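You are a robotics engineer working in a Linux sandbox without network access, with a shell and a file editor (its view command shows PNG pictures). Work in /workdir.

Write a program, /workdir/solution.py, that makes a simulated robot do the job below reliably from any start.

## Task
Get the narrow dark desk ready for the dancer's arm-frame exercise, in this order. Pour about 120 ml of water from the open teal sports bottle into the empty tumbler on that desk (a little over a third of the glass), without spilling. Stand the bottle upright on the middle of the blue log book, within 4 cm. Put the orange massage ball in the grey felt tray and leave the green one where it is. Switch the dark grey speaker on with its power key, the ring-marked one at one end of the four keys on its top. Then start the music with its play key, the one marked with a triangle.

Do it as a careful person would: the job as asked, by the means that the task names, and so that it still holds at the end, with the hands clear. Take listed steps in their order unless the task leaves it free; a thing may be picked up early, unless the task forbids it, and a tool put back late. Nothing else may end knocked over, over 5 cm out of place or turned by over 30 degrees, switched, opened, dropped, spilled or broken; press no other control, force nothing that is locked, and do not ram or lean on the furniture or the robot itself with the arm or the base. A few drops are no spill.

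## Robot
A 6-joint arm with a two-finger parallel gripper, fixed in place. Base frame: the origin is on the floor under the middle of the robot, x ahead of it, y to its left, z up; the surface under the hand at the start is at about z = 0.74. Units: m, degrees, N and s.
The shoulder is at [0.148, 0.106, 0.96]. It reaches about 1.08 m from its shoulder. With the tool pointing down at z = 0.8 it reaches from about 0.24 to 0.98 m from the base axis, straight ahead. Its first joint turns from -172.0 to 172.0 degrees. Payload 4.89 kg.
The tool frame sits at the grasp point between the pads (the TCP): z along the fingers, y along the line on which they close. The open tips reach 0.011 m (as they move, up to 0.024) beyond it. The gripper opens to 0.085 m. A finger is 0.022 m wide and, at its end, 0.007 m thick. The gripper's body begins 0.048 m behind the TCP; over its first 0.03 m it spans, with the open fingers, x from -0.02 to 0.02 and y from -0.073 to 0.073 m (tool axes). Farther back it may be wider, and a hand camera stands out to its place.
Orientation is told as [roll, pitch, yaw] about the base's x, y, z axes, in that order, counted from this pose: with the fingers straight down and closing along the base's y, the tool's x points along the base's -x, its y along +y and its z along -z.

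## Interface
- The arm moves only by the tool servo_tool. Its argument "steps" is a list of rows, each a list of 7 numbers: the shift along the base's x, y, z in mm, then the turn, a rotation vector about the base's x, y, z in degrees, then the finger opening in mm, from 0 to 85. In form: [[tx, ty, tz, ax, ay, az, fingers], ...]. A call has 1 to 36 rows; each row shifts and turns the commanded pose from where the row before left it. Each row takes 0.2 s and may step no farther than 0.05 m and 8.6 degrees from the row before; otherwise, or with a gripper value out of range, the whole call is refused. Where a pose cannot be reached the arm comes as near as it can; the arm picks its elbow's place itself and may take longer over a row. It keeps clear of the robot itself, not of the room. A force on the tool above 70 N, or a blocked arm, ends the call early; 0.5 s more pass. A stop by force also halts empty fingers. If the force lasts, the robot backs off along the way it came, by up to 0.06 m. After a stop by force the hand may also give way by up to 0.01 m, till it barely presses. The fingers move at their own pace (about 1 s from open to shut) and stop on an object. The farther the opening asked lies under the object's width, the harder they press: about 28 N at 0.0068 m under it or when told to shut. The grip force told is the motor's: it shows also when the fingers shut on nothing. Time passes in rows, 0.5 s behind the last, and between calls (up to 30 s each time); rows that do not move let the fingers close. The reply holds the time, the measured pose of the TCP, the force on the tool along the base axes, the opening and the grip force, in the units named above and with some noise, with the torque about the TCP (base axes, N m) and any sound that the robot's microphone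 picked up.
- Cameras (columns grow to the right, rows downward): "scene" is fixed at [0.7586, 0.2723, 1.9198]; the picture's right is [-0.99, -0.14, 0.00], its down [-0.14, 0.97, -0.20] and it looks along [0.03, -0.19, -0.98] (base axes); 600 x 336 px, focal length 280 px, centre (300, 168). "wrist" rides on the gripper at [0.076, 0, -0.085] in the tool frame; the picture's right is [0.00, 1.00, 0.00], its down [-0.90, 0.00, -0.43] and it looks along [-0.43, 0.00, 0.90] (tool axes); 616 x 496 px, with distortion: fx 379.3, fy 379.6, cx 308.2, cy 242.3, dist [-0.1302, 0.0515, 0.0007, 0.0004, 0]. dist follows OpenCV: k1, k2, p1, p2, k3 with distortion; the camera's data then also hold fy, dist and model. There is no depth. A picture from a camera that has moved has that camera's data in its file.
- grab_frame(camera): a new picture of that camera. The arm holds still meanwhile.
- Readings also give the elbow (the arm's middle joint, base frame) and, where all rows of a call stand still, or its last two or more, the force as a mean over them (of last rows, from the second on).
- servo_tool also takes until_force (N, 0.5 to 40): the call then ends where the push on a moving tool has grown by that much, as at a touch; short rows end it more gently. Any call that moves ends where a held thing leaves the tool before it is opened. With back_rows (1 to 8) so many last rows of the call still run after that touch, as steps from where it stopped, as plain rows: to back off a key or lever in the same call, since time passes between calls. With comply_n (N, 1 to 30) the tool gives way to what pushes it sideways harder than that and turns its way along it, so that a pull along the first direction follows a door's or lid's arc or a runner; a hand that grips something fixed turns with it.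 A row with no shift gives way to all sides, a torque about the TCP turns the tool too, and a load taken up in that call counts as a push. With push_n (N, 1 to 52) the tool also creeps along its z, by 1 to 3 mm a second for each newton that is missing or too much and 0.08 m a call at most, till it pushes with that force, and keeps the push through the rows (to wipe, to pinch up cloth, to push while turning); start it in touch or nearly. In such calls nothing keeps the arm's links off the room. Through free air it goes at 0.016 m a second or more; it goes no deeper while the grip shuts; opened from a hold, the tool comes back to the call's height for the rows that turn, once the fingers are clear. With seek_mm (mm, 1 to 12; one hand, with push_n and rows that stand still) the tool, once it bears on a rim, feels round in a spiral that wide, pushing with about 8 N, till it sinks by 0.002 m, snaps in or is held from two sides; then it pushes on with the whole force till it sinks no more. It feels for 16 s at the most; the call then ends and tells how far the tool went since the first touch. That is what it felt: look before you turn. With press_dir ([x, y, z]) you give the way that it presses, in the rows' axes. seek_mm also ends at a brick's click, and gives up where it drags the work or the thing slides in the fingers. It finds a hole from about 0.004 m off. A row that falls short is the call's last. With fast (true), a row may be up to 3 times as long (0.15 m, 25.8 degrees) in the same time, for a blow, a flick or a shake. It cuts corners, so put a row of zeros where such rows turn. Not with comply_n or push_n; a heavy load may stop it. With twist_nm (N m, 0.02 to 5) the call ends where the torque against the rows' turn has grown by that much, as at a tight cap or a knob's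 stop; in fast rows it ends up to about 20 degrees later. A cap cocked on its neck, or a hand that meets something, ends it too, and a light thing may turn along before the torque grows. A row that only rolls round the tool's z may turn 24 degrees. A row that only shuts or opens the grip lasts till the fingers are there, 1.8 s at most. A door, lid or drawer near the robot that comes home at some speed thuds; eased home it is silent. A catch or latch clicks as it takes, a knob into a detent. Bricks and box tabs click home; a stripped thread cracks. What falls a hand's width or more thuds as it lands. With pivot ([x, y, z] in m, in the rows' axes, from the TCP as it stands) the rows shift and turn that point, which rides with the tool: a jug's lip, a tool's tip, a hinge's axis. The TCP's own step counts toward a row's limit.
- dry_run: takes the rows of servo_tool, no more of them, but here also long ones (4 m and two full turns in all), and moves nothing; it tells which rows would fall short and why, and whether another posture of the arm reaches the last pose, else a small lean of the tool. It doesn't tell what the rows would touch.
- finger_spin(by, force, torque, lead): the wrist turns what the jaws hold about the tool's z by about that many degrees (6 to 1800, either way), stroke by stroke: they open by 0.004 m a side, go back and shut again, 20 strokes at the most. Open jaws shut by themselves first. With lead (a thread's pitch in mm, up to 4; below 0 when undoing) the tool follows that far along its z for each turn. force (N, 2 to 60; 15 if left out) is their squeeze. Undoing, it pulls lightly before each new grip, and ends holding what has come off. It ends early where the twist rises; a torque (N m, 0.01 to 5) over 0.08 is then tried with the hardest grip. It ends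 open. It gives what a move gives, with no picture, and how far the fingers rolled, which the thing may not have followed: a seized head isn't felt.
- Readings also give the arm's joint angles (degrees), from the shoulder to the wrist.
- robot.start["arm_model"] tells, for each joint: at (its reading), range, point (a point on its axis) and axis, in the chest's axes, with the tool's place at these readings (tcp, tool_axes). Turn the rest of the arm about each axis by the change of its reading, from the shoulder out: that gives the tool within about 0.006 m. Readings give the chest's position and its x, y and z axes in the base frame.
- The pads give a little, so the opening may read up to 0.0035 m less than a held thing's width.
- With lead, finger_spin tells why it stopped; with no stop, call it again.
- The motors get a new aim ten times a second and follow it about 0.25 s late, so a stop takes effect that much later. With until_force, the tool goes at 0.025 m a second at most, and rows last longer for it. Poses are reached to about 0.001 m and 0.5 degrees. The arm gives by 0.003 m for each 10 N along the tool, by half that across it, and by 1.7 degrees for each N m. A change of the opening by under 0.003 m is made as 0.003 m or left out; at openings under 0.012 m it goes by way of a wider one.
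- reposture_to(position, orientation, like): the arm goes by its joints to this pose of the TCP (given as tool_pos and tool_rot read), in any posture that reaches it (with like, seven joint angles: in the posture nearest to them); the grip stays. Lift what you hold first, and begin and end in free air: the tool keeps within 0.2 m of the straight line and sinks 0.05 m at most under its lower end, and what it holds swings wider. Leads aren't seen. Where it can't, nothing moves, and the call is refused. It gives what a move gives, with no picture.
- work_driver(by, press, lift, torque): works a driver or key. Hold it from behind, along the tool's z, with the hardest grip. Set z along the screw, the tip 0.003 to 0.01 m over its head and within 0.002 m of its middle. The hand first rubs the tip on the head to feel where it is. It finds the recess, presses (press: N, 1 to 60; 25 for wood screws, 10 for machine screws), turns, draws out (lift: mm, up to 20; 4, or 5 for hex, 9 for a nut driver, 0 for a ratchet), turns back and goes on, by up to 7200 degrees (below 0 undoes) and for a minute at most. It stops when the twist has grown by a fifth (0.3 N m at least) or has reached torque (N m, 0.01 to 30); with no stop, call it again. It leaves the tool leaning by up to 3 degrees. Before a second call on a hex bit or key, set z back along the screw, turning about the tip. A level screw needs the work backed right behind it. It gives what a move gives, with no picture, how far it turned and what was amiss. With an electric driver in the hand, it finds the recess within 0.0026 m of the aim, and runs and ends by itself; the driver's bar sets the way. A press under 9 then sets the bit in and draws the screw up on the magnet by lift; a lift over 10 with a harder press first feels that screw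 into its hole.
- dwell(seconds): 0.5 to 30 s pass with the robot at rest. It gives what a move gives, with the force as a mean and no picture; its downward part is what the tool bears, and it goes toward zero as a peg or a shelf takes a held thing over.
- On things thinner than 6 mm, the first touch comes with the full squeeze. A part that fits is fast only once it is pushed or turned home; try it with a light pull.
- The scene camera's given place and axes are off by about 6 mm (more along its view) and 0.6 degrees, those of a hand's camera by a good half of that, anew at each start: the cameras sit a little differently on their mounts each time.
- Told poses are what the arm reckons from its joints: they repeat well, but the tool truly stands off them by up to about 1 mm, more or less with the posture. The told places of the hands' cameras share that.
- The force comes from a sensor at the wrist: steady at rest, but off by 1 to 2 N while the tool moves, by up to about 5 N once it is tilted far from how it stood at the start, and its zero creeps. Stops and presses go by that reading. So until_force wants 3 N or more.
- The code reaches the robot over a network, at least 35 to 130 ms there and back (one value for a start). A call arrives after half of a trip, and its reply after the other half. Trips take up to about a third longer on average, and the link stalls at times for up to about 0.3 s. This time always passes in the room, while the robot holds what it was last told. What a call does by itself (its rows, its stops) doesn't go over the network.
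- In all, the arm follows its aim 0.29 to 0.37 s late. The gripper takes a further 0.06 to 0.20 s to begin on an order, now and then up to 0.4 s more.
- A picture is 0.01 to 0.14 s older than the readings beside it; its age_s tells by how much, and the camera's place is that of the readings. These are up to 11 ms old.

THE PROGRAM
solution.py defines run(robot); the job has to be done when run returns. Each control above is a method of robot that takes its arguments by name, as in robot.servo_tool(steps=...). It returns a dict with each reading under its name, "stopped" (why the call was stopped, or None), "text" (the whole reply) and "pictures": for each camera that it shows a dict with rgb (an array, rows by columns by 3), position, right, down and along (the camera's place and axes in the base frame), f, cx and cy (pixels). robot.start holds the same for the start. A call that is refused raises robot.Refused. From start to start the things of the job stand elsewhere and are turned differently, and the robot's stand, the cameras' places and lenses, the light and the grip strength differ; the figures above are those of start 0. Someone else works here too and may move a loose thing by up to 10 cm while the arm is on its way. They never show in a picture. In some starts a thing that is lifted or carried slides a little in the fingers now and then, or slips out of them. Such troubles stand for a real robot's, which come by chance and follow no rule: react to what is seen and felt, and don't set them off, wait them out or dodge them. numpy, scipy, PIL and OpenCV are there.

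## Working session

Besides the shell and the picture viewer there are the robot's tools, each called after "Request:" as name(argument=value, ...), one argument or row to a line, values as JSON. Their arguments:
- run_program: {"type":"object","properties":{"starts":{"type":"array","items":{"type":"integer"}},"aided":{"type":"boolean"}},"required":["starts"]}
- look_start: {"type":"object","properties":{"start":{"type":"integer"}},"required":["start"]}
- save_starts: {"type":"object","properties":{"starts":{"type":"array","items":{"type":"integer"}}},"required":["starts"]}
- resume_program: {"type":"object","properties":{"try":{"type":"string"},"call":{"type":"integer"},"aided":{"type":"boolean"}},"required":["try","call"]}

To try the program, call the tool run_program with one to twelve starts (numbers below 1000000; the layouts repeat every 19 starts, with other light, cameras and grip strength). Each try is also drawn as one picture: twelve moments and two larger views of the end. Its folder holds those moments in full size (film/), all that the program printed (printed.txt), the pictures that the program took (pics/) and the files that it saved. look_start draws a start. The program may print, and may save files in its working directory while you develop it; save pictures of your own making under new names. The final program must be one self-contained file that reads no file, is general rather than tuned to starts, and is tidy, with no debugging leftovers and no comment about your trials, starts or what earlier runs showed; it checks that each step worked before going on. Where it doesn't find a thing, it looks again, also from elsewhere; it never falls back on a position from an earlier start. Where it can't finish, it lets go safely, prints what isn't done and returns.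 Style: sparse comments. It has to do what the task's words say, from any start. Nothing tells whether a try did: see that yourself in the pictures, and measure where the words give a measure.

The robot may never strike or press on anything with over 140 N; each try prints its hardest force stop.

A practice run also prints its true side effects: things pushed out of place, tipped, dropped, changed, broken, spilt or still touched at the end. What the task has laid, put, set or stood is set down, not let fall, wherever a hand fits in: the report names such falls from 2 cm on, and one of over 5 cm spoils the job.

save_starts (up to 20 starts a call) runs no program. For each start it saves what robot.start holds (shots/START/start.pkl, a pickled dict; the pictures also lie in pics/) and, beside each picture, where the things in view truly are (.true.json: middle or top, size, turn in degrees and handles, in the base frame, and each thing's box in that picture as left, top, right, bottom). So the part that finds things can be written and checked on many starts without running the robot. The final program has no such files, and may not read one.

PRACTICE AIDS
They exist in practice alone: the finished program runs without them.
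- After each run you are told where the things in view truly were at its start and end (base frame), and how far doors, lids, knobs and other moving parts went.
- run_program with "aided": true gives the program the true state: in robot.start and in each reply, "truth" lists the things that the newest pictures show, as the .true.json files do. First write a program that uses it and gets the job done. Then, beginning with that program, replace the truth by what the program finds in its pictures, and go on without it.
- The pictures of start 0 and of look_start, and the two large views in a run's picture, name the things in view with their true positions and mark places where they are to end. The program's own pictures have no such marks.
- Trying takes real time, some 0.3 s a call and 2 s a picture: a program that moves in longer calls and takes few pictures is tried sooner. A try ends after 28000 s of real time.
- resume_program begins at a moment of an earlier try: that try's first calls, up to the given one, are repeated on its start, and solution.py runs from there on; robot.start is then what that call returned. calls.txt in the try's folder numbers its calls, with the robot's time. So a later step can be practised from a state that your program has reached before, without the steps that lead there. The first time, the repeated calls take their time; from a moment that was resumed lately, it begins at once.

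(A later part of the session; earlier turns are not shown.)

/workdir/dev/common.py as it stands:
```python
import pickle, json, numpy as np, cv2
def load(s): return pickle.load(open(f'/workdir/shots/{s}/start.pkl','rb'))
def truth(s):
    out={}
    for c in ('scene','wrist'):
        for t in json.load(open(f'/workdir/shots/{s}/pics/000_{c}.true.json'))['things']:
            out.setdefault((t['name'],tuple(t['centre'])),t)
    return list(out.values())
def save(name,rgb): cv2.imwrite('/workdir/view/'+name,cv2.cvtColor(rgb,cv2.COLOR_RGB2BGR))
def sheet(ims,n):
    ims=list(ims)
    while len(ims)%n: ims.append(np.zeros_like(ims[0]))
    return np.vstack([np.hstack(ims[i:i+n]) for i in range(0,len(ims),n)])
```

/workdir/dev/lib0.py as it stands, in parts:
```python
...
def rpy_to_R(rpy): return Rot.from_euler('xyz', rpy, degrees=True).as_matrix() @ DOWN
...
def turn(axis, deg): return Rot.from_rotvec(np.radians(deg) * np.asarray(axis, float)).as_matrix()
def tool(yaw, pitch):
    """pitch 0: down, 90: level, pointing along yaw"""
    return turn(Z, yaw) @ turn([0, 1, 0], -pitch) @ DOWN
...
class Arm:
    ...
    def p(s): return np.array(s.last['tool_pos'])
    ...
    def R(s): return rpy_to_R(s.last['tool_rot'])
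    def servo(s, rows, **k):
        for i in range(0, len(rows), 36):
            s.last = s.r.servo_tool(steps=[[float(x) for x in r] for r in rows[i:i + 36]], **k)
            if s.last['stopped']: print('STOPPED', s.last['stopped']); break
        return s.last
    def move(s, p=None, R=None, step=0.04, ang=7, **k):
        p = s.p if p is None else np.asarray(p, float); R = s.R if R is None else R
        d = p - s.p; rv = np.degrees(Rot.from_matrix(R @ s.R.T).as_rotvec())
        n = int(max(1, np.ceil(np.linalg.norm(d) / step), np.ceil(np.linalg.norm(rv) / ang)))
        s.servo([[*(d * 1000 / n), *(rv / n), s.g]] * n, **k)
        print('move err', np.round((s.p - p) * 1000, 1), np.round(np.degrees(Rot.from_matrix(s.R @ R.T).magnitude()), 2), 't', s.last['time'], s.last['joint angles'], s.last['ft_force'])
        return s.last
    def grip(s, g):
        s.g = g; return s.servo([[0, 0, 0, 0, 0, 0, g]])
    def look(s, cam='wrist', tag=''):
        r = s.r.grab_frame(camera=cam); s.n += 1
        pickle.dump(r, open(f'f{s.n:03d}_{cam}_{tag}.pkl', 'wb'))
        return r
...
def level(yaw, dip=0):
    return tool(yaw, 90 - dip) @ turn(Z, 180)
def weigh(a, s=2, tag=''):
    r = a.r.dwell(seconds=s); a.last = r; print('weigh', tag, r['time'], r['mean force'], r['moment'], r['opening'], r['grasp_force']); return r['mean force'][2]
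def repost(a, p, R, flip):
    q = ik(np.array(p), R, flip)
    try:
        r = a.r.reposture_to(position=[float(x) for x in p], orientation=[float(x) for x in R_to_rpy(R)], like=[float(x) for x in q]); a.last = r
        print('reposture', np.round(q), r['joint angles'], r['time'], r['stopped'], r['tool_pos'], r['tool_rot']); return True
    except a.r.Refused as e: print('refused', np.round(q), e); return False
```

Request:
run_program(
  starts=[0],
  aided=true,
)

```text
start 0: the program ran to its end; ended at 107 s after 61 calls; force stops 0; side effects: sports bottle is still touched; picture: runs/003_start0/film.png
truly, at the start (base frame, m): sports bottle middle [0.806, 0.192, 0.844], turned -4.0 degrees; tumbler middle [0.64, 0.018, 0.786], turned 28.0 degrees; practice log book middle [0.813, 0.431, 0.746], turned 168.0 degrees; massage ball middle [0.672, -0.222, 0.771], turned 119.0 degrees; felt tray middle [0.869, 0.031, 0.755], turned 77.0 degrees; speaker power key middle [0.897, -0.257, 0.859], slid to -0.0 (shut 0.0, open 0.002); speaker play key middle [0.87, -0.291, 0.859], slid to -0.0 (shut 0.0, open 0.002); massage ball middle [0.658, -0.33, 0.771], turned 180.0 degrees; speaker volume up key middle [0.816, -0.361, 0.859], slid to -0.0 (shut 0.0, open 0.002); speaker volume down key middle [0.843, -0.326, 0.859], slid to -0.0 (shut 0.0, open 0.002)
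truly, at the end (base frame, m): sports bottle middle [0.64, 0.158, 0.955], turned -4.0 degrees; tumbler middle [0.64, 0.018, 0.786], turned 28.0 degrees; practice log book middle [0.813, 0.431, 0.746], turned 168.0 degrees; massage ball middle [0.672, -0.222, 0.771], turned 119.0 degrees; felt tray middle [0.869, 0.031, 0.755], turned 77.0 degrees; sports bottle cap middle [0.65, 0.38, 0.748], turned 180.0 degrees
truly, parts that move: speaker power key slides from 0 (shut) to 2 (open) mm: -0 at the start, -0 to -0 on the way, -0 at the end; speaker play key slides from 0 (shut) to 2 (open) mm: -0 at the start, -0 to -0 on the way, -0 at the end; speaker volume up key slides from 0 (shut) to 2 (open) mm: -0 at the start, -0 to -0 on the way, -0 at the end; speaker volume down key slides from 0 (shut) to 2 (open) mm: -0 at the start, -0 to -0 on the way, -0 at the end; desk drawer slides from 0 (shut) to 300 (open) mm: 0 at the start, 0 to 0 on the way, 0 at the end
.2, 0.0, 100.4, 48.7, -96.4, -0.1] [0.6, 1.6, -1.7]
weigh up 63.5 [0.86, 1.86, -1.58] [0.0, 0.39, -0.34] 0.0691 27.6
move err [-0.3 -0.9  0.5] 0.02 t 64.6 [6.3, 40.2, 0.0, 100.8, 51.2, -96.3, -0.1] [0.9, 2.0, -1.1]
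weigh down 67.2 [0.85, 2.03, -0.98] [0.01, 0.47, -0.35] 0.0691 27.4
move err [ 0.2  0.2 -0.2] 0.14 t 68.2 [6.4, 38.3, 0.0, 100.4, 48.7, -96.4, -0.1] [0.7, 2.1, -1.7]
weigh up 70.8 [0.9, 2.14, -1.52] [0.0, 0.4, -0.35] 0.0691 27.6
move err [0.  0.2 0.5] 0.0 t 71.9 [6.5, 40.3, 0.0, 100.6, 51.0, -96.4, -0.1] [1.0, 2.1, -1.4]
weigh down 74.5 [1.07, 2.26, -0.93] [0.0, 0.4, -0.38] 0.0691 27.8
move err [ 0.1  0.3 -0.7] 0.14 t 75.9 [6.5, 32.5, 0.0, 98.9, 41.5, -96.4, -0.1] [0.4, 2.4, -0.9]
move err [0.1 0.5 0.7] 0.1 t 78.4 [4.0, 14.8, 0.0, 127.5, 52.5, -94.0, -0.1] [0.9, 2.1, -1.2]
weigh near glass 81.2 [1.25, 2.11, -1.03] [-0.01, 0.45, -0.36] 0.0691 27.8
weigh near glass 83.7 [1.26, 2.07, -1.03] [0.0, 0.41, -0.35] 0.0691 27.8
weigh near glass 86.3 [1.25, 2.02, -1.04] [0.0, 0.43, -0.38] 0.0691 27.8
move err [-0.1 -0.2  0.2] 0.41 t 89.3 [4.1, 14.7, 0.0, 127.3, 51.8, -94.2, 39.7] [1.0, 2.2, -1.1]
weigh tilt40 91.9 [0.93, 1.85, -1.5] [-0.12, 0.36, -0.32] 0.0691 27.2
weigh tilt40 94.5 [0.92, 1.9, -1.48] [-0.12, 0.32, -0.36] 0.0691 27.9
weigh tilt40 97.0 [0.91, 1.89, -1.44] [-0.12, 0.37, -0.36] 0.0691 27.7
move err [-0.5 -0.1 -0.3] 0.36 t 99.7 [4.2, 14.9, 0.0, 127.6, 52.8, -94.4, 0.2] [0.5, 1.8, -1.2]
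weigh near glass 102.3 [0.57, 2.02, -1.05] [-0.01, 0.4, -0.32] 0.0691 27.5
weigh near glass 104.9 [0.56, 2.01, -1.04] [0.0, 0.43, -0.37] 0.0691 28.1
weigh near glass 107.4 [0.54, 1.98, -1.08] [0.0, 0.43, -0.33] 0.0691 27.5
[{'name': 'sports bottle', 'centre': [0.64, 0.158, 0.955], 'size': [0.07, 0.07, 0.208], 'yaw': -4.0, 'tilt': 0, 'foot_top_z': [0.851, 1.059]}, {'name': 'tumbler', 'centre': [0.64, 0.018, 0.786], 'size': [0.08, 0.078, 0.092], 'yaw': 28.0, 'tilt': 0, 'foot_top_z': [0.74, 0.832]}, {'name': 'practice log book', 'centre': [0.813, 0.431, 0.746], 'size': [0.21, 0.148, 0.012], 'yaw': 168.0, 'tilt': 0, 'foot_top_z': [0.74, 0.752]}, {'name': 'massage ball', 'centre': [0.672, -0.222, 0.771], 'size': [0.063, 0.063, 0.063], 'yaw': 119.0, 'tilt': 0, 'foot_top_z': [0.74, 0.803]}, {'name': 'felt tray', 'centre': [0.869, 0.031, 0.755], 'size': [0.15, 0.15, 0.03], 'yaw': 77.0, 'tilt': 0, 'foot_top_z': [0.74, 0.77]}, {'name': 'sports bottle cap', 'centre': [0.65, 0.38, 0.748], 'size': [0.048, 0.048, 0.016], 'yaw': 180.0, 'tilt': 0, 'foot_top_z': [0.74, 0.756]}]
```

```bash
cd /workdir/runs/002_start0; cd ../003_start0; cut -c1-200 printed.txt | head -42; cd ../../dev;  python3 -c "
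from common import *
import glob
fs=sorted(glob.glob('../runs/003_start0/f0*wrist*.pkl'))
ims=[pickle.load(open(f,'rb'))['pictures']['wrist']['rgb'] for f in fs]
save('a.png',sheet(ims,3))
"
```

```text
move err [-0.7  1.1  0.1] 0.3 t 1.9 [-17.5, -9.3, 0.0, 90.1, 80.9, 90.2, -17.4] [-0.2, -0.3, 0.2]
solution.py:70: UserWarning: Gimbal lock detected. Setting third angle to zero since it is not possible to uniquely determine all angles.
  ok = repost(a, [0.62, 0.1, 1.15], level(10, 0), True)
reposture [-14. -10.   0. 119.  19. -66.  -0.] [-14.1, -9.8, 0.0, 119.0, 19.4, -65.7, 0.0] 5.8 None [0.6201, 0.1003, 1.1501] [152.0, 89.9, -17.7]
move err [-0.6 -0.1  0.2] 0.41 t 7.4 [10.2, 4.3, 0.0, 122.4, 36.8, -100.6, -0.1] [0.7, 2.2, 2.7]
move err [ 0.4 -0.3  0.6] 0.1 t 9.0 [10.2, 25.7, 0.0, 132.0, 67.8, -100.1, -0.1] [1.1, 2.5, 2.3]
move err [-0.4 -0.6 -0.5] 0.23 t 10.7 [8.3, 39.4, 0.0, 122.2, 81.5, -98.3, -1.2] [0.6, 2.3, 2.7]
move err [-0.3  0.7 -0.7] 0.14 t 12.3 [8.4, 17.7, 0.0, 117.0, 44.7, -98.3, -0.1] [0.7, 1.9, 2.1]
move err [ 1.3 -0.6  0. ] 0.22 t 13.8 [6.4, 29.9, 0.0, 97.6, 37.7, -96.3, -0.2] [0.9, 2.1, 2.6]
move err [-0.7  0.2  0.4] 0.5 t 15.2 [6.5, 37.0, 0.0, 100.1, 46.6, -96.4, 0.4] [0.6, 2.0, 2.6]
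move err [ 0.3  0.3 -0.3] 0.22 t 16.8 [6.5, 43.7, 0.0, 100.6, 54.4, -96.4, -0.1] [0.6, 1.9, 2.4]
weigh empty 19.4 [0.79, 1.88, 2.6] [0.01, 0.37, -0.29] 0.0853 0.0
weigh empty 22.0 [0.83, 1.84, 2.6] [0.01, 0.34, -0.31] 0.0853 0.0
weigh empty 24.5 [0.83, 1.8, 2.61] [0.01, 0.38, -0.33] 0.0853 0.0
weigh gripped 28.1 [0.56, 1.32, 2.74] [0.05, 0.36, -0.33] 0.0691 27.2
move err [0.8 0.4 0.2] 0.11 t 29.6 [6.4, 40.4, 0.0, 100.5, 50.9, -96.4, -0.1] [0.5, 1.6, -1.5]
weigh lifted 32.2 [0.72, 1.83, -1.56] [-0.01, 0.28, -0.35] 0.0691 27.8
weigh lifted 34.8 [0.75, 1.83, -1.54] [-0.01, 0.34, -0.34] 0.0691 27.1
weigh lifted 37.3 [0.71, 1.89, -1.49] [-0.02, 0.32, -0.35] 0.0691 28.1
weigh lifted 39.9 [0.74, 1.9, -1.54] [0.0, 0.33, -0.33] 0.0691 27.5
weigh lifted 42.5 [0.74, 1.93, -1.52] [0.0, 0.3, -0.34] 0.0691 27.7
weigh lifted 45.0 [0.74, 1.97, -1.48] [-0.02, 0.36, -0.33] 0.0691 27.3
move err [-0.2  0.1 -0.6] 0.01 t 46.1 [6.4, 38.2, 0.0, 100.5, 48.8, -96.4, -0.1] [0.3, 1.8, -1.5]
weigh up 48.7 [0.52, 2.15, -1.73] [0.0, 0.29, -0.36] 0.0691 27.7
move err [-0.1  0.1  1.2] 0.01 t 49.8 [6.4, 40.2, 0.0, 100.6, 50.9, -96.4, -0.1] [0.8, 1.9, -1.1]
weigh down 52.3 [0.77, 1.87, -0.92] [0.0, 0.38, -0.32] 0.0691 27.7
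move err [-0.2  0.  -0.5] 0.01 t 53.4 [6.4, 38.3, 0.0, 100.4, 48.8, -96.4, -0.1] [0.6, 2.2, -1.5]
weigh up 56.0 [0.84, 1.93, -1.65] [-0.01, 0.34, -0.39] 0.0691 27.5
move err [0.4 0.1 0. ] 0.02 t 57.1 [6.4, 40.4, 0.0, 100.6, 51.1, -96.4, -0.1] [0.5, 1.7, -1.6]
weigh down 59.6 [0.83, 1.93, -1.2] [-0.03, 0.41, -0.33] 0.0691 26.9
move err [ 0.   0.1 -0.4] 0.1 t 60.9 [6.4, 38.2, 0.0, 100.4, 48.7, -96.4, -0.1] [0.6, 1.6, -1.7]
weigh up 63.5 [0.86, 1.86, -1.58] [0.0, 0.39, -0.34] 0.0691 27.6
move err [-0.3 -0.9  0.5] 0.02 t 64.6 [6.3, 40.2, 0.0, 100.8, 51.2, -96.3, -0.1] [0.9, 2.0, -1.1]
weigh down 67.2 [0.85, 2.03, -0.98] [0.01, 0.47, -0.35] 0.0691 27.4
move err [ 0.2  0.2 -0.2] 0.14 t 68.2 [6.4, 38.3, 0.0, 100.4, 48.7, -96.4, -0.1] [0.7, 2.1, -1.7]
weigh up 70.8 [0.9, 2.14, -1.52] [0.0, 0.4, -0.35] 0.0691 27.6
move err [0.  0.2 0.5] 0.0 t 71.9 [6.5, 40.3, 0.0, 100.6, 51.0, -96.4, -0.1] [1.0, 2.1, -1.4]
weigh down 74.5 [1.07, 2.26, -0.93] [0.0, 0.4, -0.38] 0.0691 27.8
move err [ 0.1  0.3 -0.7] 0.14 t 75.9 [6.5, 32.5, 0.0, 98.9, 41.5, -96.4, -0.1] [0.4, 2.4, -0.9]
move err [0.1 0.5 0.7] 0.1 t 78.4 [4.0, 14.8, 0.0, 127.5, 52.5, -94.0, -0.1] [0.9, 2.1, -1.2]
weigh near glass 81.2 [1.25, 2.11, -1.03] [-0.01, 0.45, -0.36] 0.0691 27.8
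weigh near glass 83.7 [1.26, 2.07, -1.03] [0.0, 0.41, -0.35] 0.0691 27.8
```

View /workdir/view/a.png

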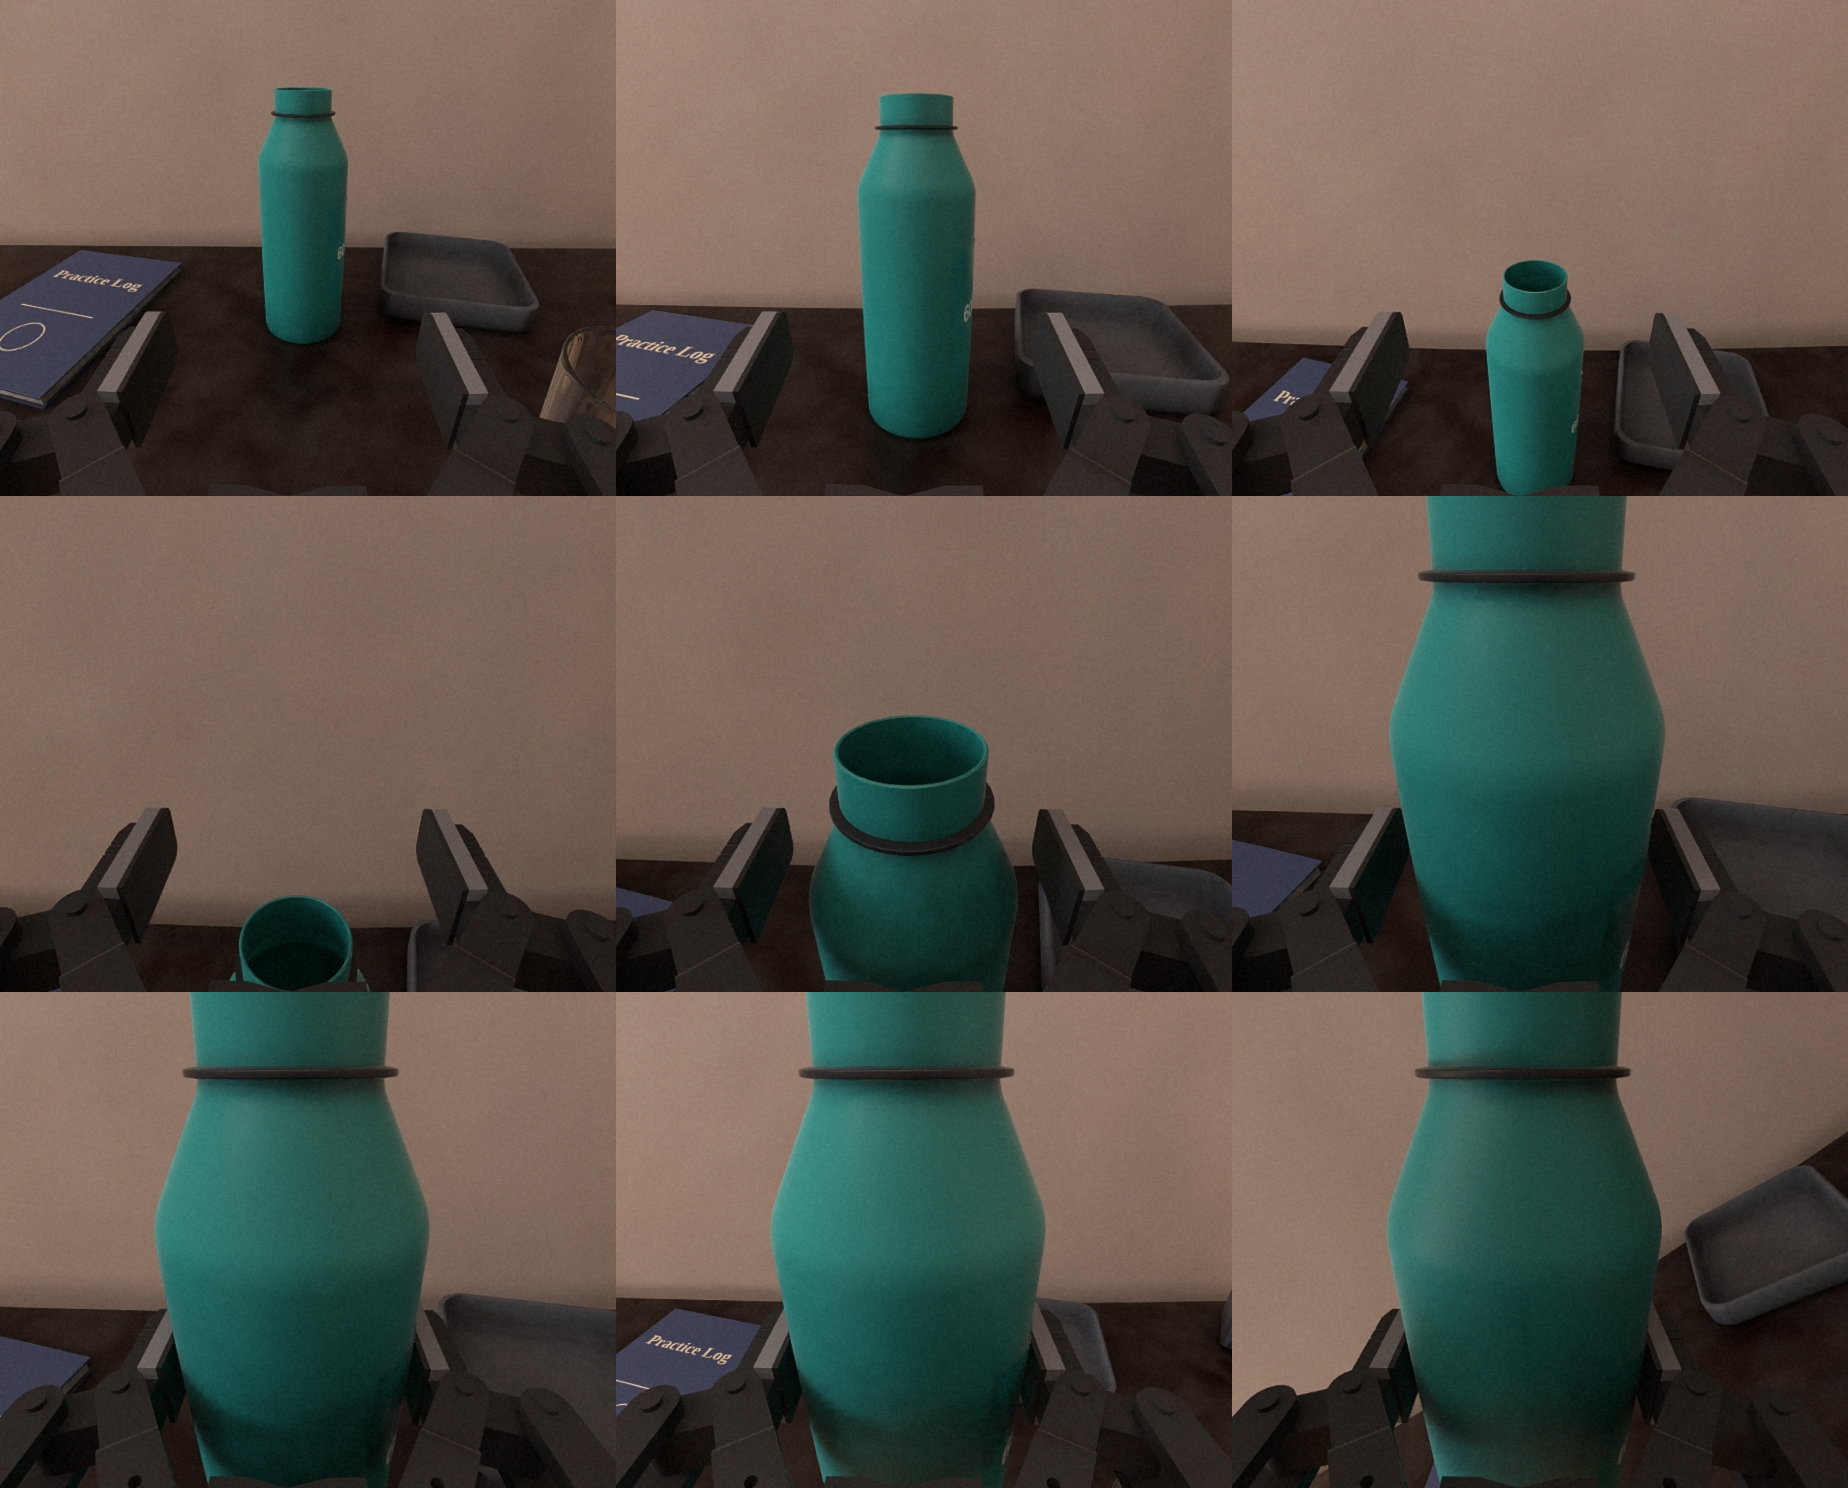

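```bash
cd /workdir/dev; cat >> common.py <<'E'
class Cam:
    def __init__(s,p):
        s.rgb=p['rgb']; s.o=np.array(p['position'],float); s.R=np.array([p['right'],p['down'],p['along']],float)
        s.K=np.array([[p['f'],0,p['cx']],[0,p.get('fy',p['f']),p['cy']],[0,0,1.]]); s.d=np.array(p.get('dist',np.zeros(5)),float)
    def proj(s,P):
        P=np.asarray(P,float); c=(P-s.o)@s.R.T; x=c[...,0]/c[...,2]; y=c[...,1]/c[...,2]; r=x*x+y*y; k1,k2,p1,p2,k3=s.d
        k=1+r*(k1+r*k2); return np.stack([s.K[0,0]*(x*k+2*p1*x*y+p2*(r+2*x*x))+s.K[0,2], s.K[1,1]*(y*k+p1*(r+2*y*y)+2*p2*x*y)+s.K[1,2]],-1)
    def rays(s,uv):
        n=cv2.undistortPointsIter(np.asarray(uv,float).reshape(-1,1,2),s.K,s.d,None,None,(3,30,1e-9)).reshape(-1,2)
        d=np.c_[n,np.ones(len(n))]@s.R; return d/np.linalg.norm(d,axis=1,keepdims=True)
def frame(f): 
    r=pickle.load(open(f,'rb')); return Cam(list(r['pictures'].values())[0])
E
python3 -c "
from common import *
import glob
fs=sorted(glob.glob('../runs/003_start0/f0*wrist*.pkl'))
for f in (fs[1],fs[5]):
    c=frame(f); hsv=cv2.cvtColor(cv2.GaussianBlur(c.rgb,(0,0),0.7),cv2.COLOR_RGB2HSV)
    r=c.rgb.astype(int); m=(r[...,1]-r[...,0])>8
    print(f)
    for v in range(0,496,7 if f==fs[1] else 14):
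        xs=np.where(m[v,150:460])[0]+150
        if len(xs)<20: continue
        d=c.rays([[xs[0]-.5,v],[xs[-1]+.5,v]]); B=np.array([0.806,0.192])
        out=[]
        for k in d:
            h=k[:2]/np.linalg.norm(k[:2]); t=(B-c.o[:2])@h; off=np.cross(h,B-c.o[:2]); out.append((off,c.o[2]+t*k[2]/np.linalg.norm(k[:2])-0.74))
        print('h %.1f r %.1f off %.1f'%(500*(out[0][1]+out[1][1]),500*abs(out[0][0]-out[1][0]),500*(out[0][0]+out[1][0])),end=' | ')
" 2>/dev/null
```

```text
../runs/003_start0/f003_wrist_side.pkl
h 200.9 r 19.8 off -5.7 | h 197.2 r 19.9 off -5.7 | h 193.5 r 19.7 off -5.4 | h 189.7 r 19.8 off -5.5 | h 182.2 r 19.6 off -5.8 | h 178.4 r 21.6 off -5.6 | h 174.6 r 23.4 off -5.6 | h 170.8 r 25.1 off -5.6 | h 167.0 r 26.9 off -5.7 | h 163.2 r 28.6 off -5.7 | h 159.4 r 30.4 off -5.7 | h 155.5 r 32.2 off -5.7 | h 151.7 r 33.2 off -6.1 | h 147.7 r 33.6 off -5.8 | h 143.7 r 33.2 off -5.9 | h 139.7 r 33.3 off -5.9 | h 135.7 r 33.5 off -5.9 | h 131.6 r 33.3 off -5.7 | h 127.4 r 33.2 off -6.0 | h 123.3 r 33.4 off -6.1 | h 119.1 r 33.5 off -6.1 | h 114.8 r 33.1 off -6.2 | h 110.5 r 33.3 off -6.2 | h 106.2 r 33.5 off -6.3 | h 101.8 r 33.4 off -6.0 | h 97.4 r 33.6 off -6.1 | h 92.9 r 33.4 off -5.8 | h 88.3 r 33.6 off -5.9 | h 83.7 r 33.2 off -6.5 | h 79.0 r 33.1 off -6.9 | h 74.3 r 33.0 off -7.3 | h 69.6 r 33.9 off -6.1 | h 64.7 r 34.1 off -6.2 | h 59.8 r 34.0 off -5.9 | h 54.8 r 33.9 off -6.3 | h 49.8 r 34.1 off -6.3 | h 44.6 r 34.1 off -6.1 | h 39.3 r 34.0 off -6.5 | h 34.0 r 33.9 off -6.2 | h 28.6 r 33.8 off -6.6 | h 23.2 r 34.1 off -6.7 | h 17.5 r 34.0 off -6.4 | h 11.9 r 33.9 off -6.8 | h 6.0 r 33.5 off -6.9 | h -0.2 r 32.4 off -7.0 | h -6.7 r 30.3 off -6.7 | h -13.8 r 25.7 off -7.5 | h -21.6 r 17.1 off -7.3 | ../runs/003_start0/f007_wrist_around.pkl
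h 197.3 r 19.1 off -4.8 | h 194.9 r 19.1 off -4.8 | h 192.5 r 19.1 off -4.9 | h 190.0 r 19.1 off -4.9 | h 187.4 r 19.1 off -4.8 | h 184.8 r 19.0 off -5.0 | h 179.4 r 19.0 off -5.4 | h 176.8 r 20.6 off -5.0 | h 174.1 r 22.0 off -4.9 | h 171.4 r 23.3 off -4.9 | h 168.6 r 24.6 off -4.9 | h 165.9 r 25.8 off -4.8 | h 163.1 r 27.2 off -4.8 | h 160.4 r 28.6 off -4.8 | h 157.7 r 30.0 off -4.8 | h 154.8 r 31.0 off -4.8 | h 151.8 r 31.7 off -4.8 | h 148.5 r 32.0 off -4.8 | h 145.0 r 31.8 off -4.9 | h 141.5 r 31.9 off -4.9 | h 137.7 r 31.9 off -4.9 | h 133.9 r 32.1 off -4.9 | h 130.2 r 32.5 off -5.3 | h 127.0 r 34.0 off -6.7 | h 123.3 r 34.8 off -7.1 | h 119.5 r 35.5 off -8.0 | h 114.2 r 34.9 off -7.5 | h 110.5 r 36.1 off -9.0 | h 105.1 r 35.5 off -10.2 | h 94.4 r 30.8 off -6.0 | h 88.3 r 30.9 off -6.0 | h 82.5 r 31.8 off -5.5 | h 74.9 r 31.0 off -6.4 | h 68.7 r 32.2 off -5.2 | h 50.4 r 22.3 off 4.6 | 
```

```bash
cd /workdir/dev; cat >> lib0.py <<'E'
def path(a, poses, **k):
    p, R = a.p, a.R; rows = []
    for p1, R1 in poses:
        rows.append([*((p1 - p) * 1000), *np.degrees(Rot.from_matrix(R1 @ R.T).as_rotvec()), a.g]); p, R = p1, R1
    return a.servo(rows, **k)
def pour_pose(G, yaw, side, th, hg):
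    """side +1: tips to the left of the heading"""
    R0 = level(yaw); d = R0[:, 2]; s = np.cross(Z, d) * side
    R = turn(np.cross(Z, s), th) @ R0
    up = R[:, 0]; out = turn(np.cross(Z, s), th) @ s
    back = np.interp(th, [0, 45, 62], [0.075, 0.04, 0.012]); rise = np.interp(th, [0, 45, 62, 75, 90], [0.15, 0.075, 0.038, 0.024, 0.016])
    lip = np.array([G[0], G[1], 0.832 + rise]) - s * back
    return lip - out * 0.0205 - up * (0.208 - hg), R
def tilt_of(a): return np.degrees(np.arccos(a.R[2, 0]))
E
cat > e3.py <<'E'
def run(robot):
    a = Arm(robot); hg = 0.125
    a.move([0.5, 0, 1.2], tool(0, 0))
    repost(a, [0.62, 0.1, 1.15], level(10, 0), True)
    B = np.array([0.806, 0.192, 0]); G = np.array([0.64, 0.018, 0])
    a.move(G + [-0.12, 0, 1.0], level(0, 15)); a.look(tag='glass')
    a.move(G + [-0.12, 0, 0.86], level(0, 15)); a.look(tag='glass')
    a.move(G + [-0.12, 0, 1.0], level(0, 0))
    a.move(B + [-0.12, 0, 0.99], level(0, 0))
    a.move(B + [0, 0, 0.99], level(0, 0))
    a.move(B + [0, 0, 0.74 + hg], level(0, 0), step=0.02)
    weigh(a, 1, 'empty')
    a.grip(0); a.look(tag='gripped')
    a.move(B + [0, 0, 0.90], step=0.01); a.move(B + [0, 0, 0.88], step=0.01); weigh(a, 1, 'full')
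    a.move(B + [0, 0, 0.96], step=0.02)
    a.move(*pour_pose(G, 0, -1, 0, hg), step=0.02)
    path(a, [pour_pose(G, 0, -1, t, hg) for t in np.arange(3, 61, 3)]); a.look(tag='60')
    for t in np.arange(61, 86.1, 1.0):
        path(a, [pour_pose(G, 0, -1, t, hg)]); f0 = a.last['ft_force'][2]
        out = []
        for i in range(3):
            r = robot.dwell(seconds=0.5); out.append(r['mean force'][2])
        a.last = r
        print('T', t, round(tilt_of(a), 2), r['time'], f0, out, r['mean force'], r['moment'], r.get('heard'), np.round(a.p, 4))
        if t in (70, 74, 76, 78, 80, 83): a.look(tag=str(t))
    a.look('scene')
    path(a, [pour_pose(G, 0, -1, t, hg) for t in np.arange(84, -1, -3)])
    a.move(G + [-0.12, 0.1, 0.96], step=0.02); a.look(tag='held')
    a.move(B + [0, 0, 0.96], step=0.02)
    a.move(B + [0, 0, 0.88], step=0.01); weigh(a, 1, 'after')
    a.move(B + [0, 0, 0.74 + hg - 0.01], step=0.002, until_force=4); print(a.last['text'])
    a.grip(85); weigh(a, 1, 'empty')
    a.move(B + [0, 0, 0.99], step=0.02)
    a.move(G + [-0.12, 0, 1.0], level(0, 15)); a.look(tag='glass')
    a.move(G + [-0.12, 0, 0.86], level(0, 15)); a.look(tag='glass')
    a.move(G + [-0.12, 0, 0.82], level(0, 0)); a.look(tag='glass')
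    print(a.last['truth'])
E
cat lib0.py e3.py > ../solution.py
```

```text
(no output)
```

Request:
run_program(
  starts=[0],
  aided=true,
)

```text
start 0: the program ran to its end; ended at 170 s after 147 calls; force stops 0; side effects: none; picture: runs/004_start0/film.png
truly, at the start (base frame, m): sports bottle middle [0.806, 0.192, 0.844], turned -4.0 degrees; tumbler middle [0.64, 0.018, 0.786], turned 28.0 degrees; practice log book middle [0.813, 0.431, 0.746], turned 168.0 degrees; massage ball middle [0.672, -0.222, 0.771], turned 119.0 degrees; felt tray middle [0.869, 0.031, 0.755], turned 77.0 degrees; speaker power key middle [0.897, -0.257, 0.859], slid to -0.0 (shut 0.0, open 0.002); speaker play key middle [0.87, -0.291, 0.859], slid to -0.0 (shut 0.0, open 0.002); massage ball middle [0.658, -0.33, 0.771], turned 180.0 degrees; speaker volume up key middle [0.816, -0.361, 0.859], slid to -0.0 (shut 0.0, open 0.002); speaker volume down key middle [0.843, -0.326, 0.859], slid to -0.0 (shut 0.0, open 0.002)
truly, at the end (base frame, m): sports bottle middle [0.807, 0.192, 0.844], turned -4.0 degrees; tumbler middle [0.64, 0.018, 0.786], turned 28.0 degrees; practice log book middle [0.813, 0.431, 0.746], turned 168.0 degrees; massage ball middle [0.672, -0.222, 0.771], turned 119.0 degrees; felt tray middle [0.869, 0.031, 0.755], turned 77.0 degrees; speaker power key middle [0.897, -0.257, 0.859], slid to -0.0 (shut 0.0, open 0.002); speaker play key middle [0.87, -0.291, 0.859], slid to -0.0 (shut 0.0, open 0.002); massage ball middle [0.658, -0.33, 0.771], turned 180.0 degrees; sports bottle cap middle [0.65, 0.38, 0.748], turned 180.0 degrees
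truly, parts that move: speaker power key slides from 0 (shut) to 2 (open) mm: -0 at the start, -0 to -0 on the way, -0 at the end; speaker play key slides from 0 (shut) to 2 (open) mm: -0 at the start, -0 to -0 on the way, -0 at the end; speaker volume up key slides from 0 (shut) to 2 (open) mm: -0 at the start, -0 to -0 on the way, -0 at the end; speaker volume down key slides from 0 (shut) to 2 (open) mm: -0 at the start, -0 to -0 on the way, -0 at the end; desk drawer slides from 0 (shut) to 300 (open) mm: 0 at the start, 0 to 0 on the way, 0 at the end
0, -15.8]
ft_force: [0.4, 2.4, 2.5]
moment: [0.0, 0.45, -0.41]
opening: 0.0691
grasp_force: 28.1
joint angles: [6.5, 42.0, 0.0, 100.6, 52.6, -96.4, 0.0]
elbow: [0.342, 0.039, 1.2761]
joints allow a turn about the tool's z of: [170.0, -170.0]
chest position: [0.0001, -0.0001, 0.9599]
chest axes: [[1.0, 0.0, 0.0], [0.0, 1.0, 0.0], [0.0, 0.0, 1.0]]
stopped in row 12: the force on the tool changed by as much as was asked; the commanded pose now lies on the row's line, as far along as the tool got
weigh empty 161.9 [0.36, 2.13, 2.79] [0.01, 0.41, -0.32] 0.0853 0.1
move err [0.8 0.3 0.4] 0.0 t 164.0 [6.5, 29.9, 0.0, 97.6, 37.5, -96.4, 0.0] [0.9, 2.4, 2.9]
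move err [-0.6 -0.1 -0.4] 0.5 t 166.5 [-32.1, -16.2, 0.0, 138.8, 15.2, -58.8, -9.4] [0.8, 2.1, 2.3]
move err [-0.2 -0.7  0.2] 0.34 t 168.1 [-31.6, 8.5, 0.0, 149.1, 50.4, -59.8, -9.1] [0.8, 1.9, 1.4]
move err [0.4 0.1 0.1] 0.51 t 169.4 [-32.9, 35.0, 0.0, 155.2, 99.6, -57.2, -0.3] [0.8, 2.2, 3.8]
[{'name': 'sports bottle', 'centre': [0.807, 0.192, 0.844], 'size': [0.07, 0.07, 0.208], 'yaw': -4.0, 'tilt': 0, 'foot_top_z': [0.74, 0.948]}, {'name': 'tumbler', 'centre': [0.64, 0.018, 0.786], 'size': [0.08, 0.078, 0.092], 'yaw': 28.0, 'tilt': 0, 'foot_top_z': [0.74, 0.832]}, {'name': 'practice log book', 'centre': [0.813, 0.431, 0.746], 'size': [0.21, 0.148, 0.012], 'yaw': 168.0, 'tilt': 0, 'foot_top_z': [0.74, 0.752]}, {'name': 'massage ball', 'centre': [0.672, -0.222, 0.771], 'size': [0.063, 0.063, 0.063], 'yaw': 119.0, 'tilt': 0, 'foot_top_z': [0.74, 0.803]}, {'name': 'felt tray', 'centre': [0.869, 0.031, 0.755], 'size': [0.15, 0.15, 0.03], 'yaw': 77.0, 'tilt': 0, 'foot_top_z': [0.74, 0.77]}, {'name': 'speaker power key', 'centre': [0.897, -0.257, 0.859], 'handles': [[0.897, -0.257, 0.861]], 'moves': 'slides', 'axis': [0.0, 0.0, -1.0], 'now': -0.0, 'shut_open': [0.0, 0.002]}, {'name': 'speaker play key', 'centre': [0.87, -0.291, 0.859], 'handles': [[0.87, -0.291, 0.861]], 'moves': 'slides', 'axis': [0.0, 0.0, -1.0], 'now': -0.0, 'shut_open': [0.0, 0.002]}, {'name': 'desk drawer', 'centre': [0.676, 0.199, 0.673], 'handles': [[0.524, 0.199, 0.656]], 'moves': 'slides', 'axis': [-1.0, 0.0, 0.0], 'now': 0.0, 'shut_open': [0.0, 0.3]}, {'name': 'massage ball', 'centre': [0.658, -0.33, 0.771], 'size': [0.063, 0.063, 0.063], 'yaw': 180.0, 'tilt': 0, 'foot_top_z': [0.74, 0.803]}, {'name': 'sports bottle cap', 'centre': [0.65, 0.38, 0.748], 'size': [0.048, 0.048, 0.016], 'yaw': 180.0,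 'tilt': 0, 'foot_top_z': [0.74, 0.756]}]
```

```bash
cd /workdir/runs/004_start0; grep -E "^(T |weigh)" printed.txt | cut -c1-200; cd ../../dev;  python3 -c "
from common import *
import glob
fs=sorted(glob.glob('../runs/004_start0/f0*wrist*.pkl'))
print([f[19:] for f in fs])
ims=[pickle.load(open(f,'rb'))['pictures']['wrist']['rgb'] for f in fs]
save('a.png',sheet([ims[i] for i in (0,1,3,7,8,10,11,12,13)],3))
"
```

```text
weigh empty 17.8 [0.89, 1.66, 2.57] [0.01, 0.39, -0.3] 0.0853 0.1
weigh full 23.9 [0.81, 1.82, -1.36] [-0.01, 0.37, -0.37] 0.0691 27.9
T 61.0 61.0 37.0 -1.0 [-1.11, -1.08, -1.07] [0.59, 2.15, -1.07] [-0.21, 0.39, -0.37] None [0.6401 0.1145 0.8499]
T 62.0 62.3 41.0 -1.6 [-1.36, -1.33, -1.33] [0.77, 2.24, -1.33] [-0.2, 0.34, -0.34] None [0.6396 0.1122 0.8494]
T 63.0 63.0 45.1 -1.1 [-1.01, -0.99, -0.98] [0.69, 1.88, -0.98] [-0.21, 0.4, -0.33] None [0.6402 0.1133 0.8498]
T 64.0 64.1 49.2 -1.3 [-1.43, -1.42, -1.44] [0.63, 2.18, -1.44] [-0.23, 0.37, -0.34] None [0.6403 0.1134 0.8498]
T 65.0 64.8 53.3 -1.5 [-1.48, -1.51, -1.51] [0.86, 2.38, -1.51] [-0.21, 0.35, -0.41] None [0.6403 0.1144 0.8501]
T 66.0 66.0 57.4 -1.0 [-1.13, -1.14, -1.14] [0.75, 2.3, -1.14] [-0.21, 0.39, -0.41] None [0.6393 0.1143 0.8507]
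T 67.0 66.9 61.5 -1.3 [-1.27, -1.27, -1.29] [0.65, 2.01, -1.29] [-0.22, 0.38, -0.38] None [0.6404 0.1146 0.8514]
T 68.0 68.1 65.6 -1.3 [-1.3, -1.34, -1.27] [0.77, 1.95, -1.27] [-0.21, 0.42, -0.33] None [0.6395 0.1143 0.8517]
T 69.0 68.7 69.7 -1.5 [-1.34, -1.31, -1.31] [0.49, 2.19, -1.31] [-0.22, 0.38, -0.38] None [0.6405 0.1147 0.8512]
T 70.0 70.2 73.8 -2.1 [-1.17, -1.15, -1.13] [0.51, 1.98, -1.13] [-0.21, 0.42, -0.32] None [0.6395 0.1149 0.8523]
T 71.0 70.9 78.0 -1.4 [-1.33, -1.31, -1.33] [0.61, 1.99, -1.33] [-0.22, 0.38, -0.32] None [0.6406 0.1154 0.8527]
T 72.0 72.2 82.2 -1.2 [-1.18, -1.13, -1.15] [1.03, 2.08, -1.15] [-0.2, 0.41, -0.38] None [0.6397 0.115  0.8535]
T 73.0 72.9 86.3 -1.5 [-1.52, -1.54, -1.54] [0.74, 1.79, -1.54] [-0.23, 0.33, -0.31] None [0.6395 0.116  0.8538]
T 74.0 74.1 90.4 -0.8 [-0.91, -0.89, -0.91] [0.72, 1.77, -0.91] [-0.2, 0.42, -0.32] None [0.6409 0.1151 0.8531]
T 75.0 74.9 94.6 -1.1 [-1.32, -1.29, -1.28] [0.63, 1.8, -1.28] [-0.18, 0.39, -0.32] None [0.6394 0.1149 0.8549]
T 76.0 76.1 98.7 -0.6 [-0.93, -0.94, -0.89] [0.37, 1.74, -0.89] [-0.21, 0.44, -0.32] None [0.6404 0.1163 0.855 ]
T 77.0 77.0 102.8 -1.2 [-0.98, -0.97, -0.97] [0.71, 2.13, -0.97] [-0.18, 0.41, -0.43] None [0.6394 0.1151 0.8559]
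T 78.0 77.9 106.9 -0.8 [-0.96, -1.01, -1.01] [0.63, 2.17, -1.01] [-0.17, 0.48, -0.41] None [0.6406 0.1154 0.8574]
T 79.0 79.0 111.1 -0.8 [-0.96, -1.01, -0.97] [0.47, 2.11, -0.97] [-0.18, 0.39, -0.38] None [0.6394 0.1152 0.858 ]
T 80.0 80.0 115.2 -0.8 [-0.78, -0.78, -0.76] [0.9, 2.27, -0.76] [-0.18, 0.43, -0.37] None [0.6408 0.1153 0.8595]
T 81.0 81.2 119.3 -0.9 [-0.96, -0.98, -1.0] [0.42, 2.35, -1.0] [-0.16, 0.43, -0.41] None [0.6396 0.1154 0.8597]
T 82.0 82.0 123.6 -1.2 [-1.09, -1.12, -1.12] [0.8, 2.17, -1.12] [-0.15, 0.37, -0.42] None [0.6396 0.1153 0.8611]
T 83.0 82.8 127.7 -1.2 [-0.94, -0.84, -0.82] [0.86, 2.16, -0.82] [-0.14, 0.4, -0.38] None [0.64   0.1145 0.862 ]
T 84.0 84.1 131.9 -1.2 [-0.86, -0.74, -0.71] [0.64, 2.3, -0.71] [-0.13, 0.44, -0.43] None [0.6399 0.1147 0.8633]
T 85.0 84.9 136.0 -0.8 [-0.61, -0.5, -0.49] [0.71, 2.39, -0.49] [-0.12, 0.42, -0.43] None [0.6399 0.1147 0.8637]
T 86.0 86.3 140.1 -0.4 [-0.55, -0.48, -0.41] [0.8, 2.17, -0.41] [-0.12, 0.33, -0.43] None [0.6408 0.1149 0.8646]
weigh after 156.4 [0.61, 2.32, 0.24] [-0.01, 0.44, -0.4] 0.0691 27.7
weigh empty 161.9 [0.36, 2.13, 2.79] [0.01, 0.41, -0.32] 0.0853 0.1
['f001_wrist_glass.pkl', 'f002_wrist_glass.pkl', 'f003_wrist_gripped.pkl', 'f004_wrist_60.pkl', 'f005_wrist_70.0.pkl', 'f006_wrist_74.0.pkl', 'f007_wrist_76.0.pkl', 'f008_wrist_78.0.pkl', 'f009_wrist_80.0.pkl', 'f010_wrist_83.0.pkl', 'f012_wrist_held.pkl', 'f013_wrist_glass.pkl', 'f014_wrist_glass.pkl', 'f015_wrist_glass.pkl']
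```

View /workdir/view/a.png

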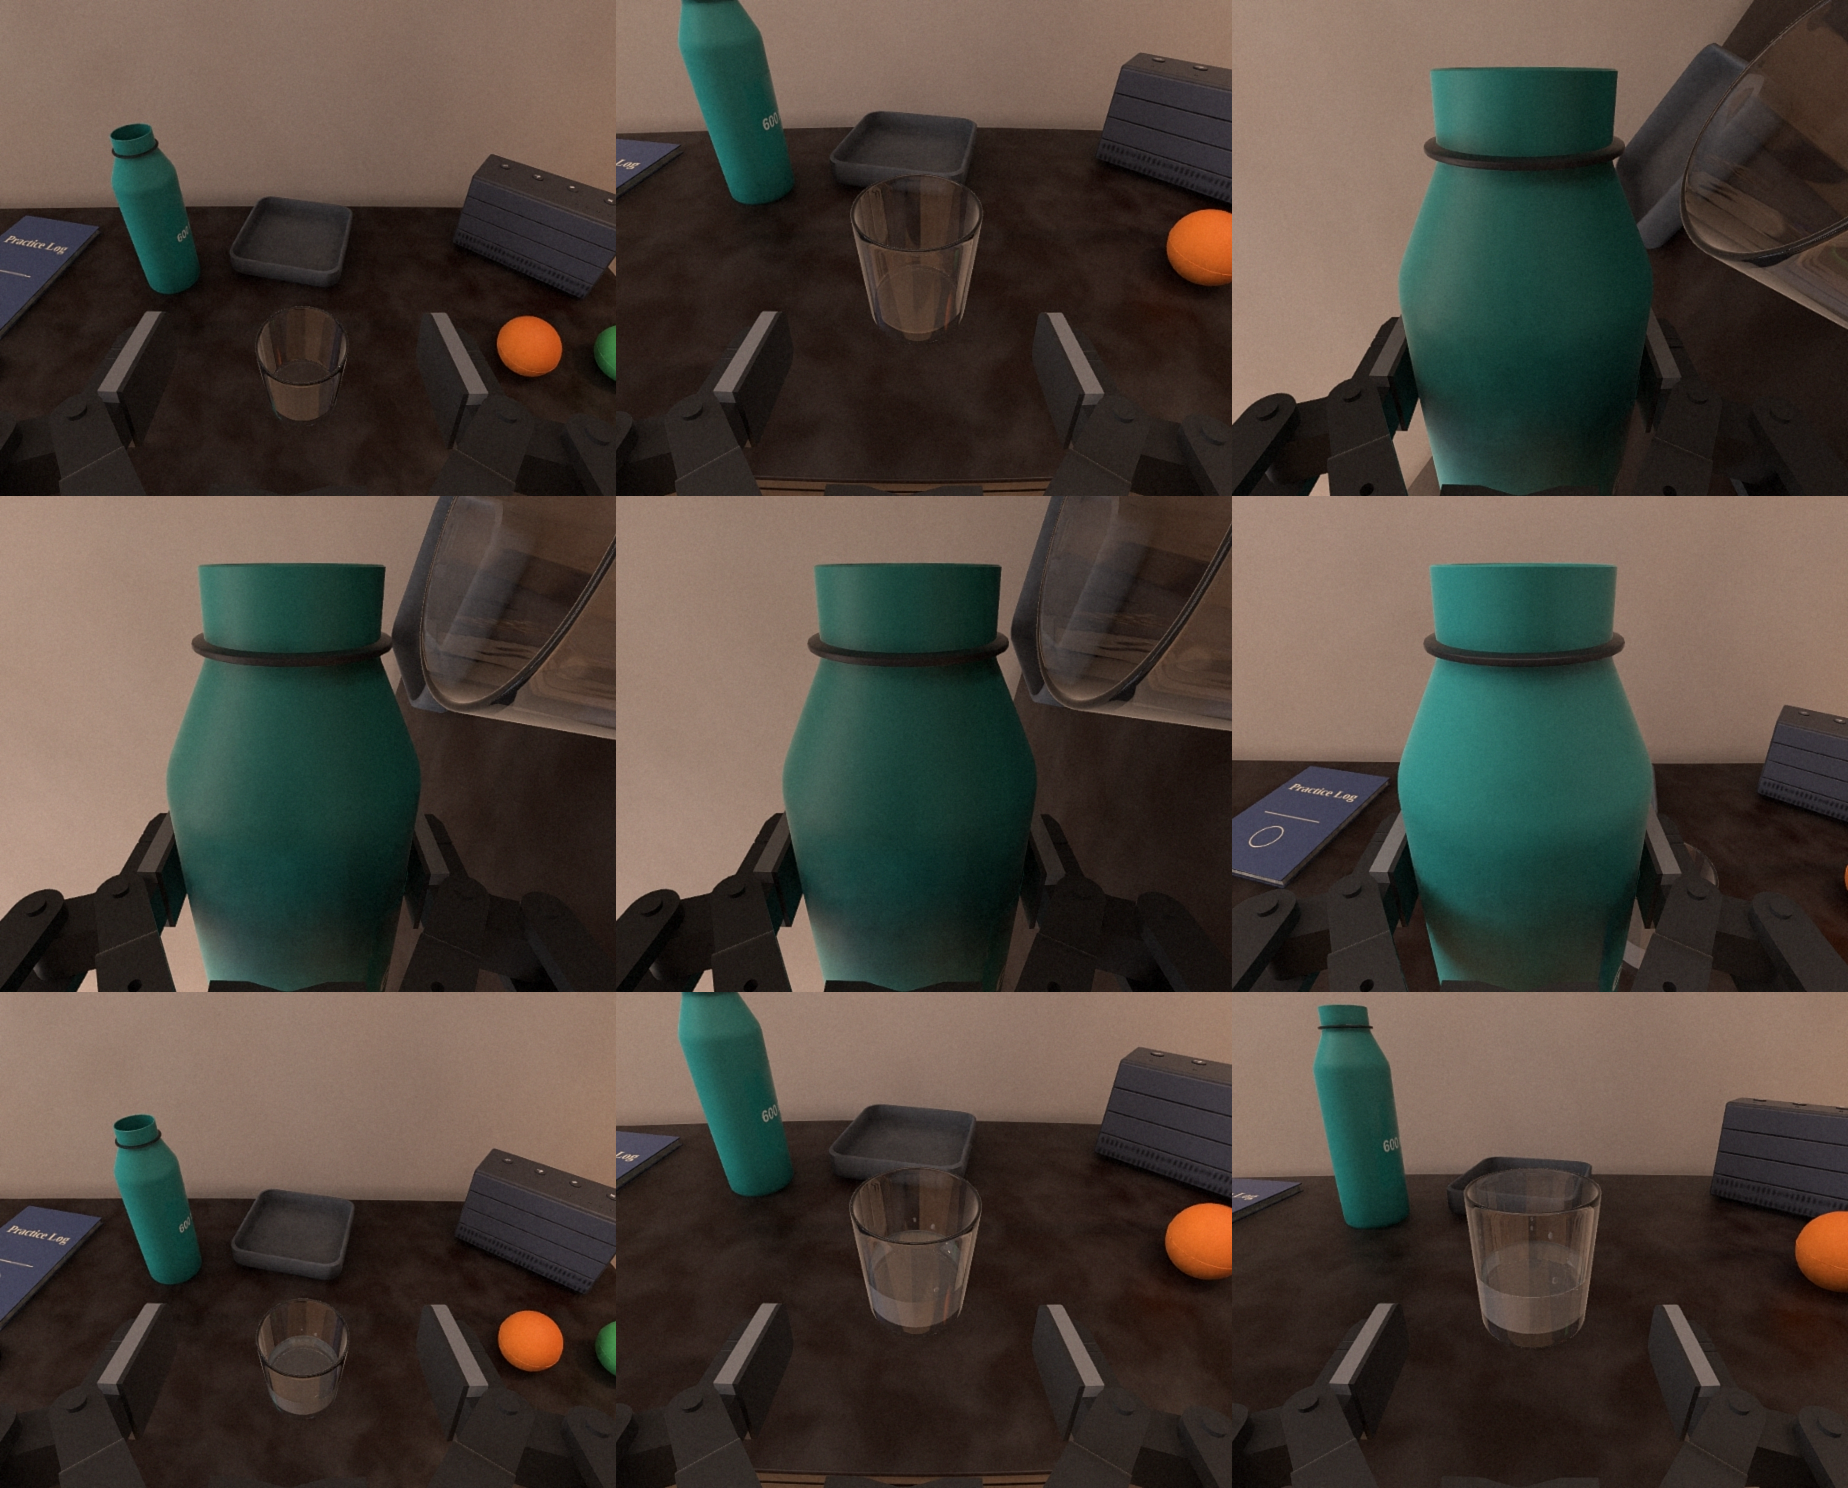

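```bash
cd /workdir/dev; python3 -c "
from common import *
from lib0 import *
ims=[]
for s in (0,1,3,7,13,16):
    d=load(s); c=Cam(d['pictures']['wrist']); R=rpy_to_R(d['tool_rot']); p=np.array(d['tool_pos'])
    im=np.clip((c.rgb/255.)**0.6*300,0,255).astype(np.uint8)
    im=cv2.resize(im,None,fx=3,fy=3,interpolation=cv2.INTER_CUBIC)
    for sg in (-1,1):
        for P in [(0.011,0.0426,0.011),(0.011,0.0496,0.011),(0.011,0.0426,-0.0265),(0.011,0.0496,-0.0265),(-0.011,0.0426,0.011),(-0.011,0.0426,-0.0265)]:
            u=c.proj(p+R@(np.array(P)*[1,sg,1])); cv2.circle(im,tuple(int(x) for x in (u+.5)*3),2,(0,255,0),-1)
    ims.append(np.hstack([im[870:1400,240:570],im[870:1400,1230:1560]]))
save('a.png',sheet(ims,3))
"
```

```text
(no output)
```

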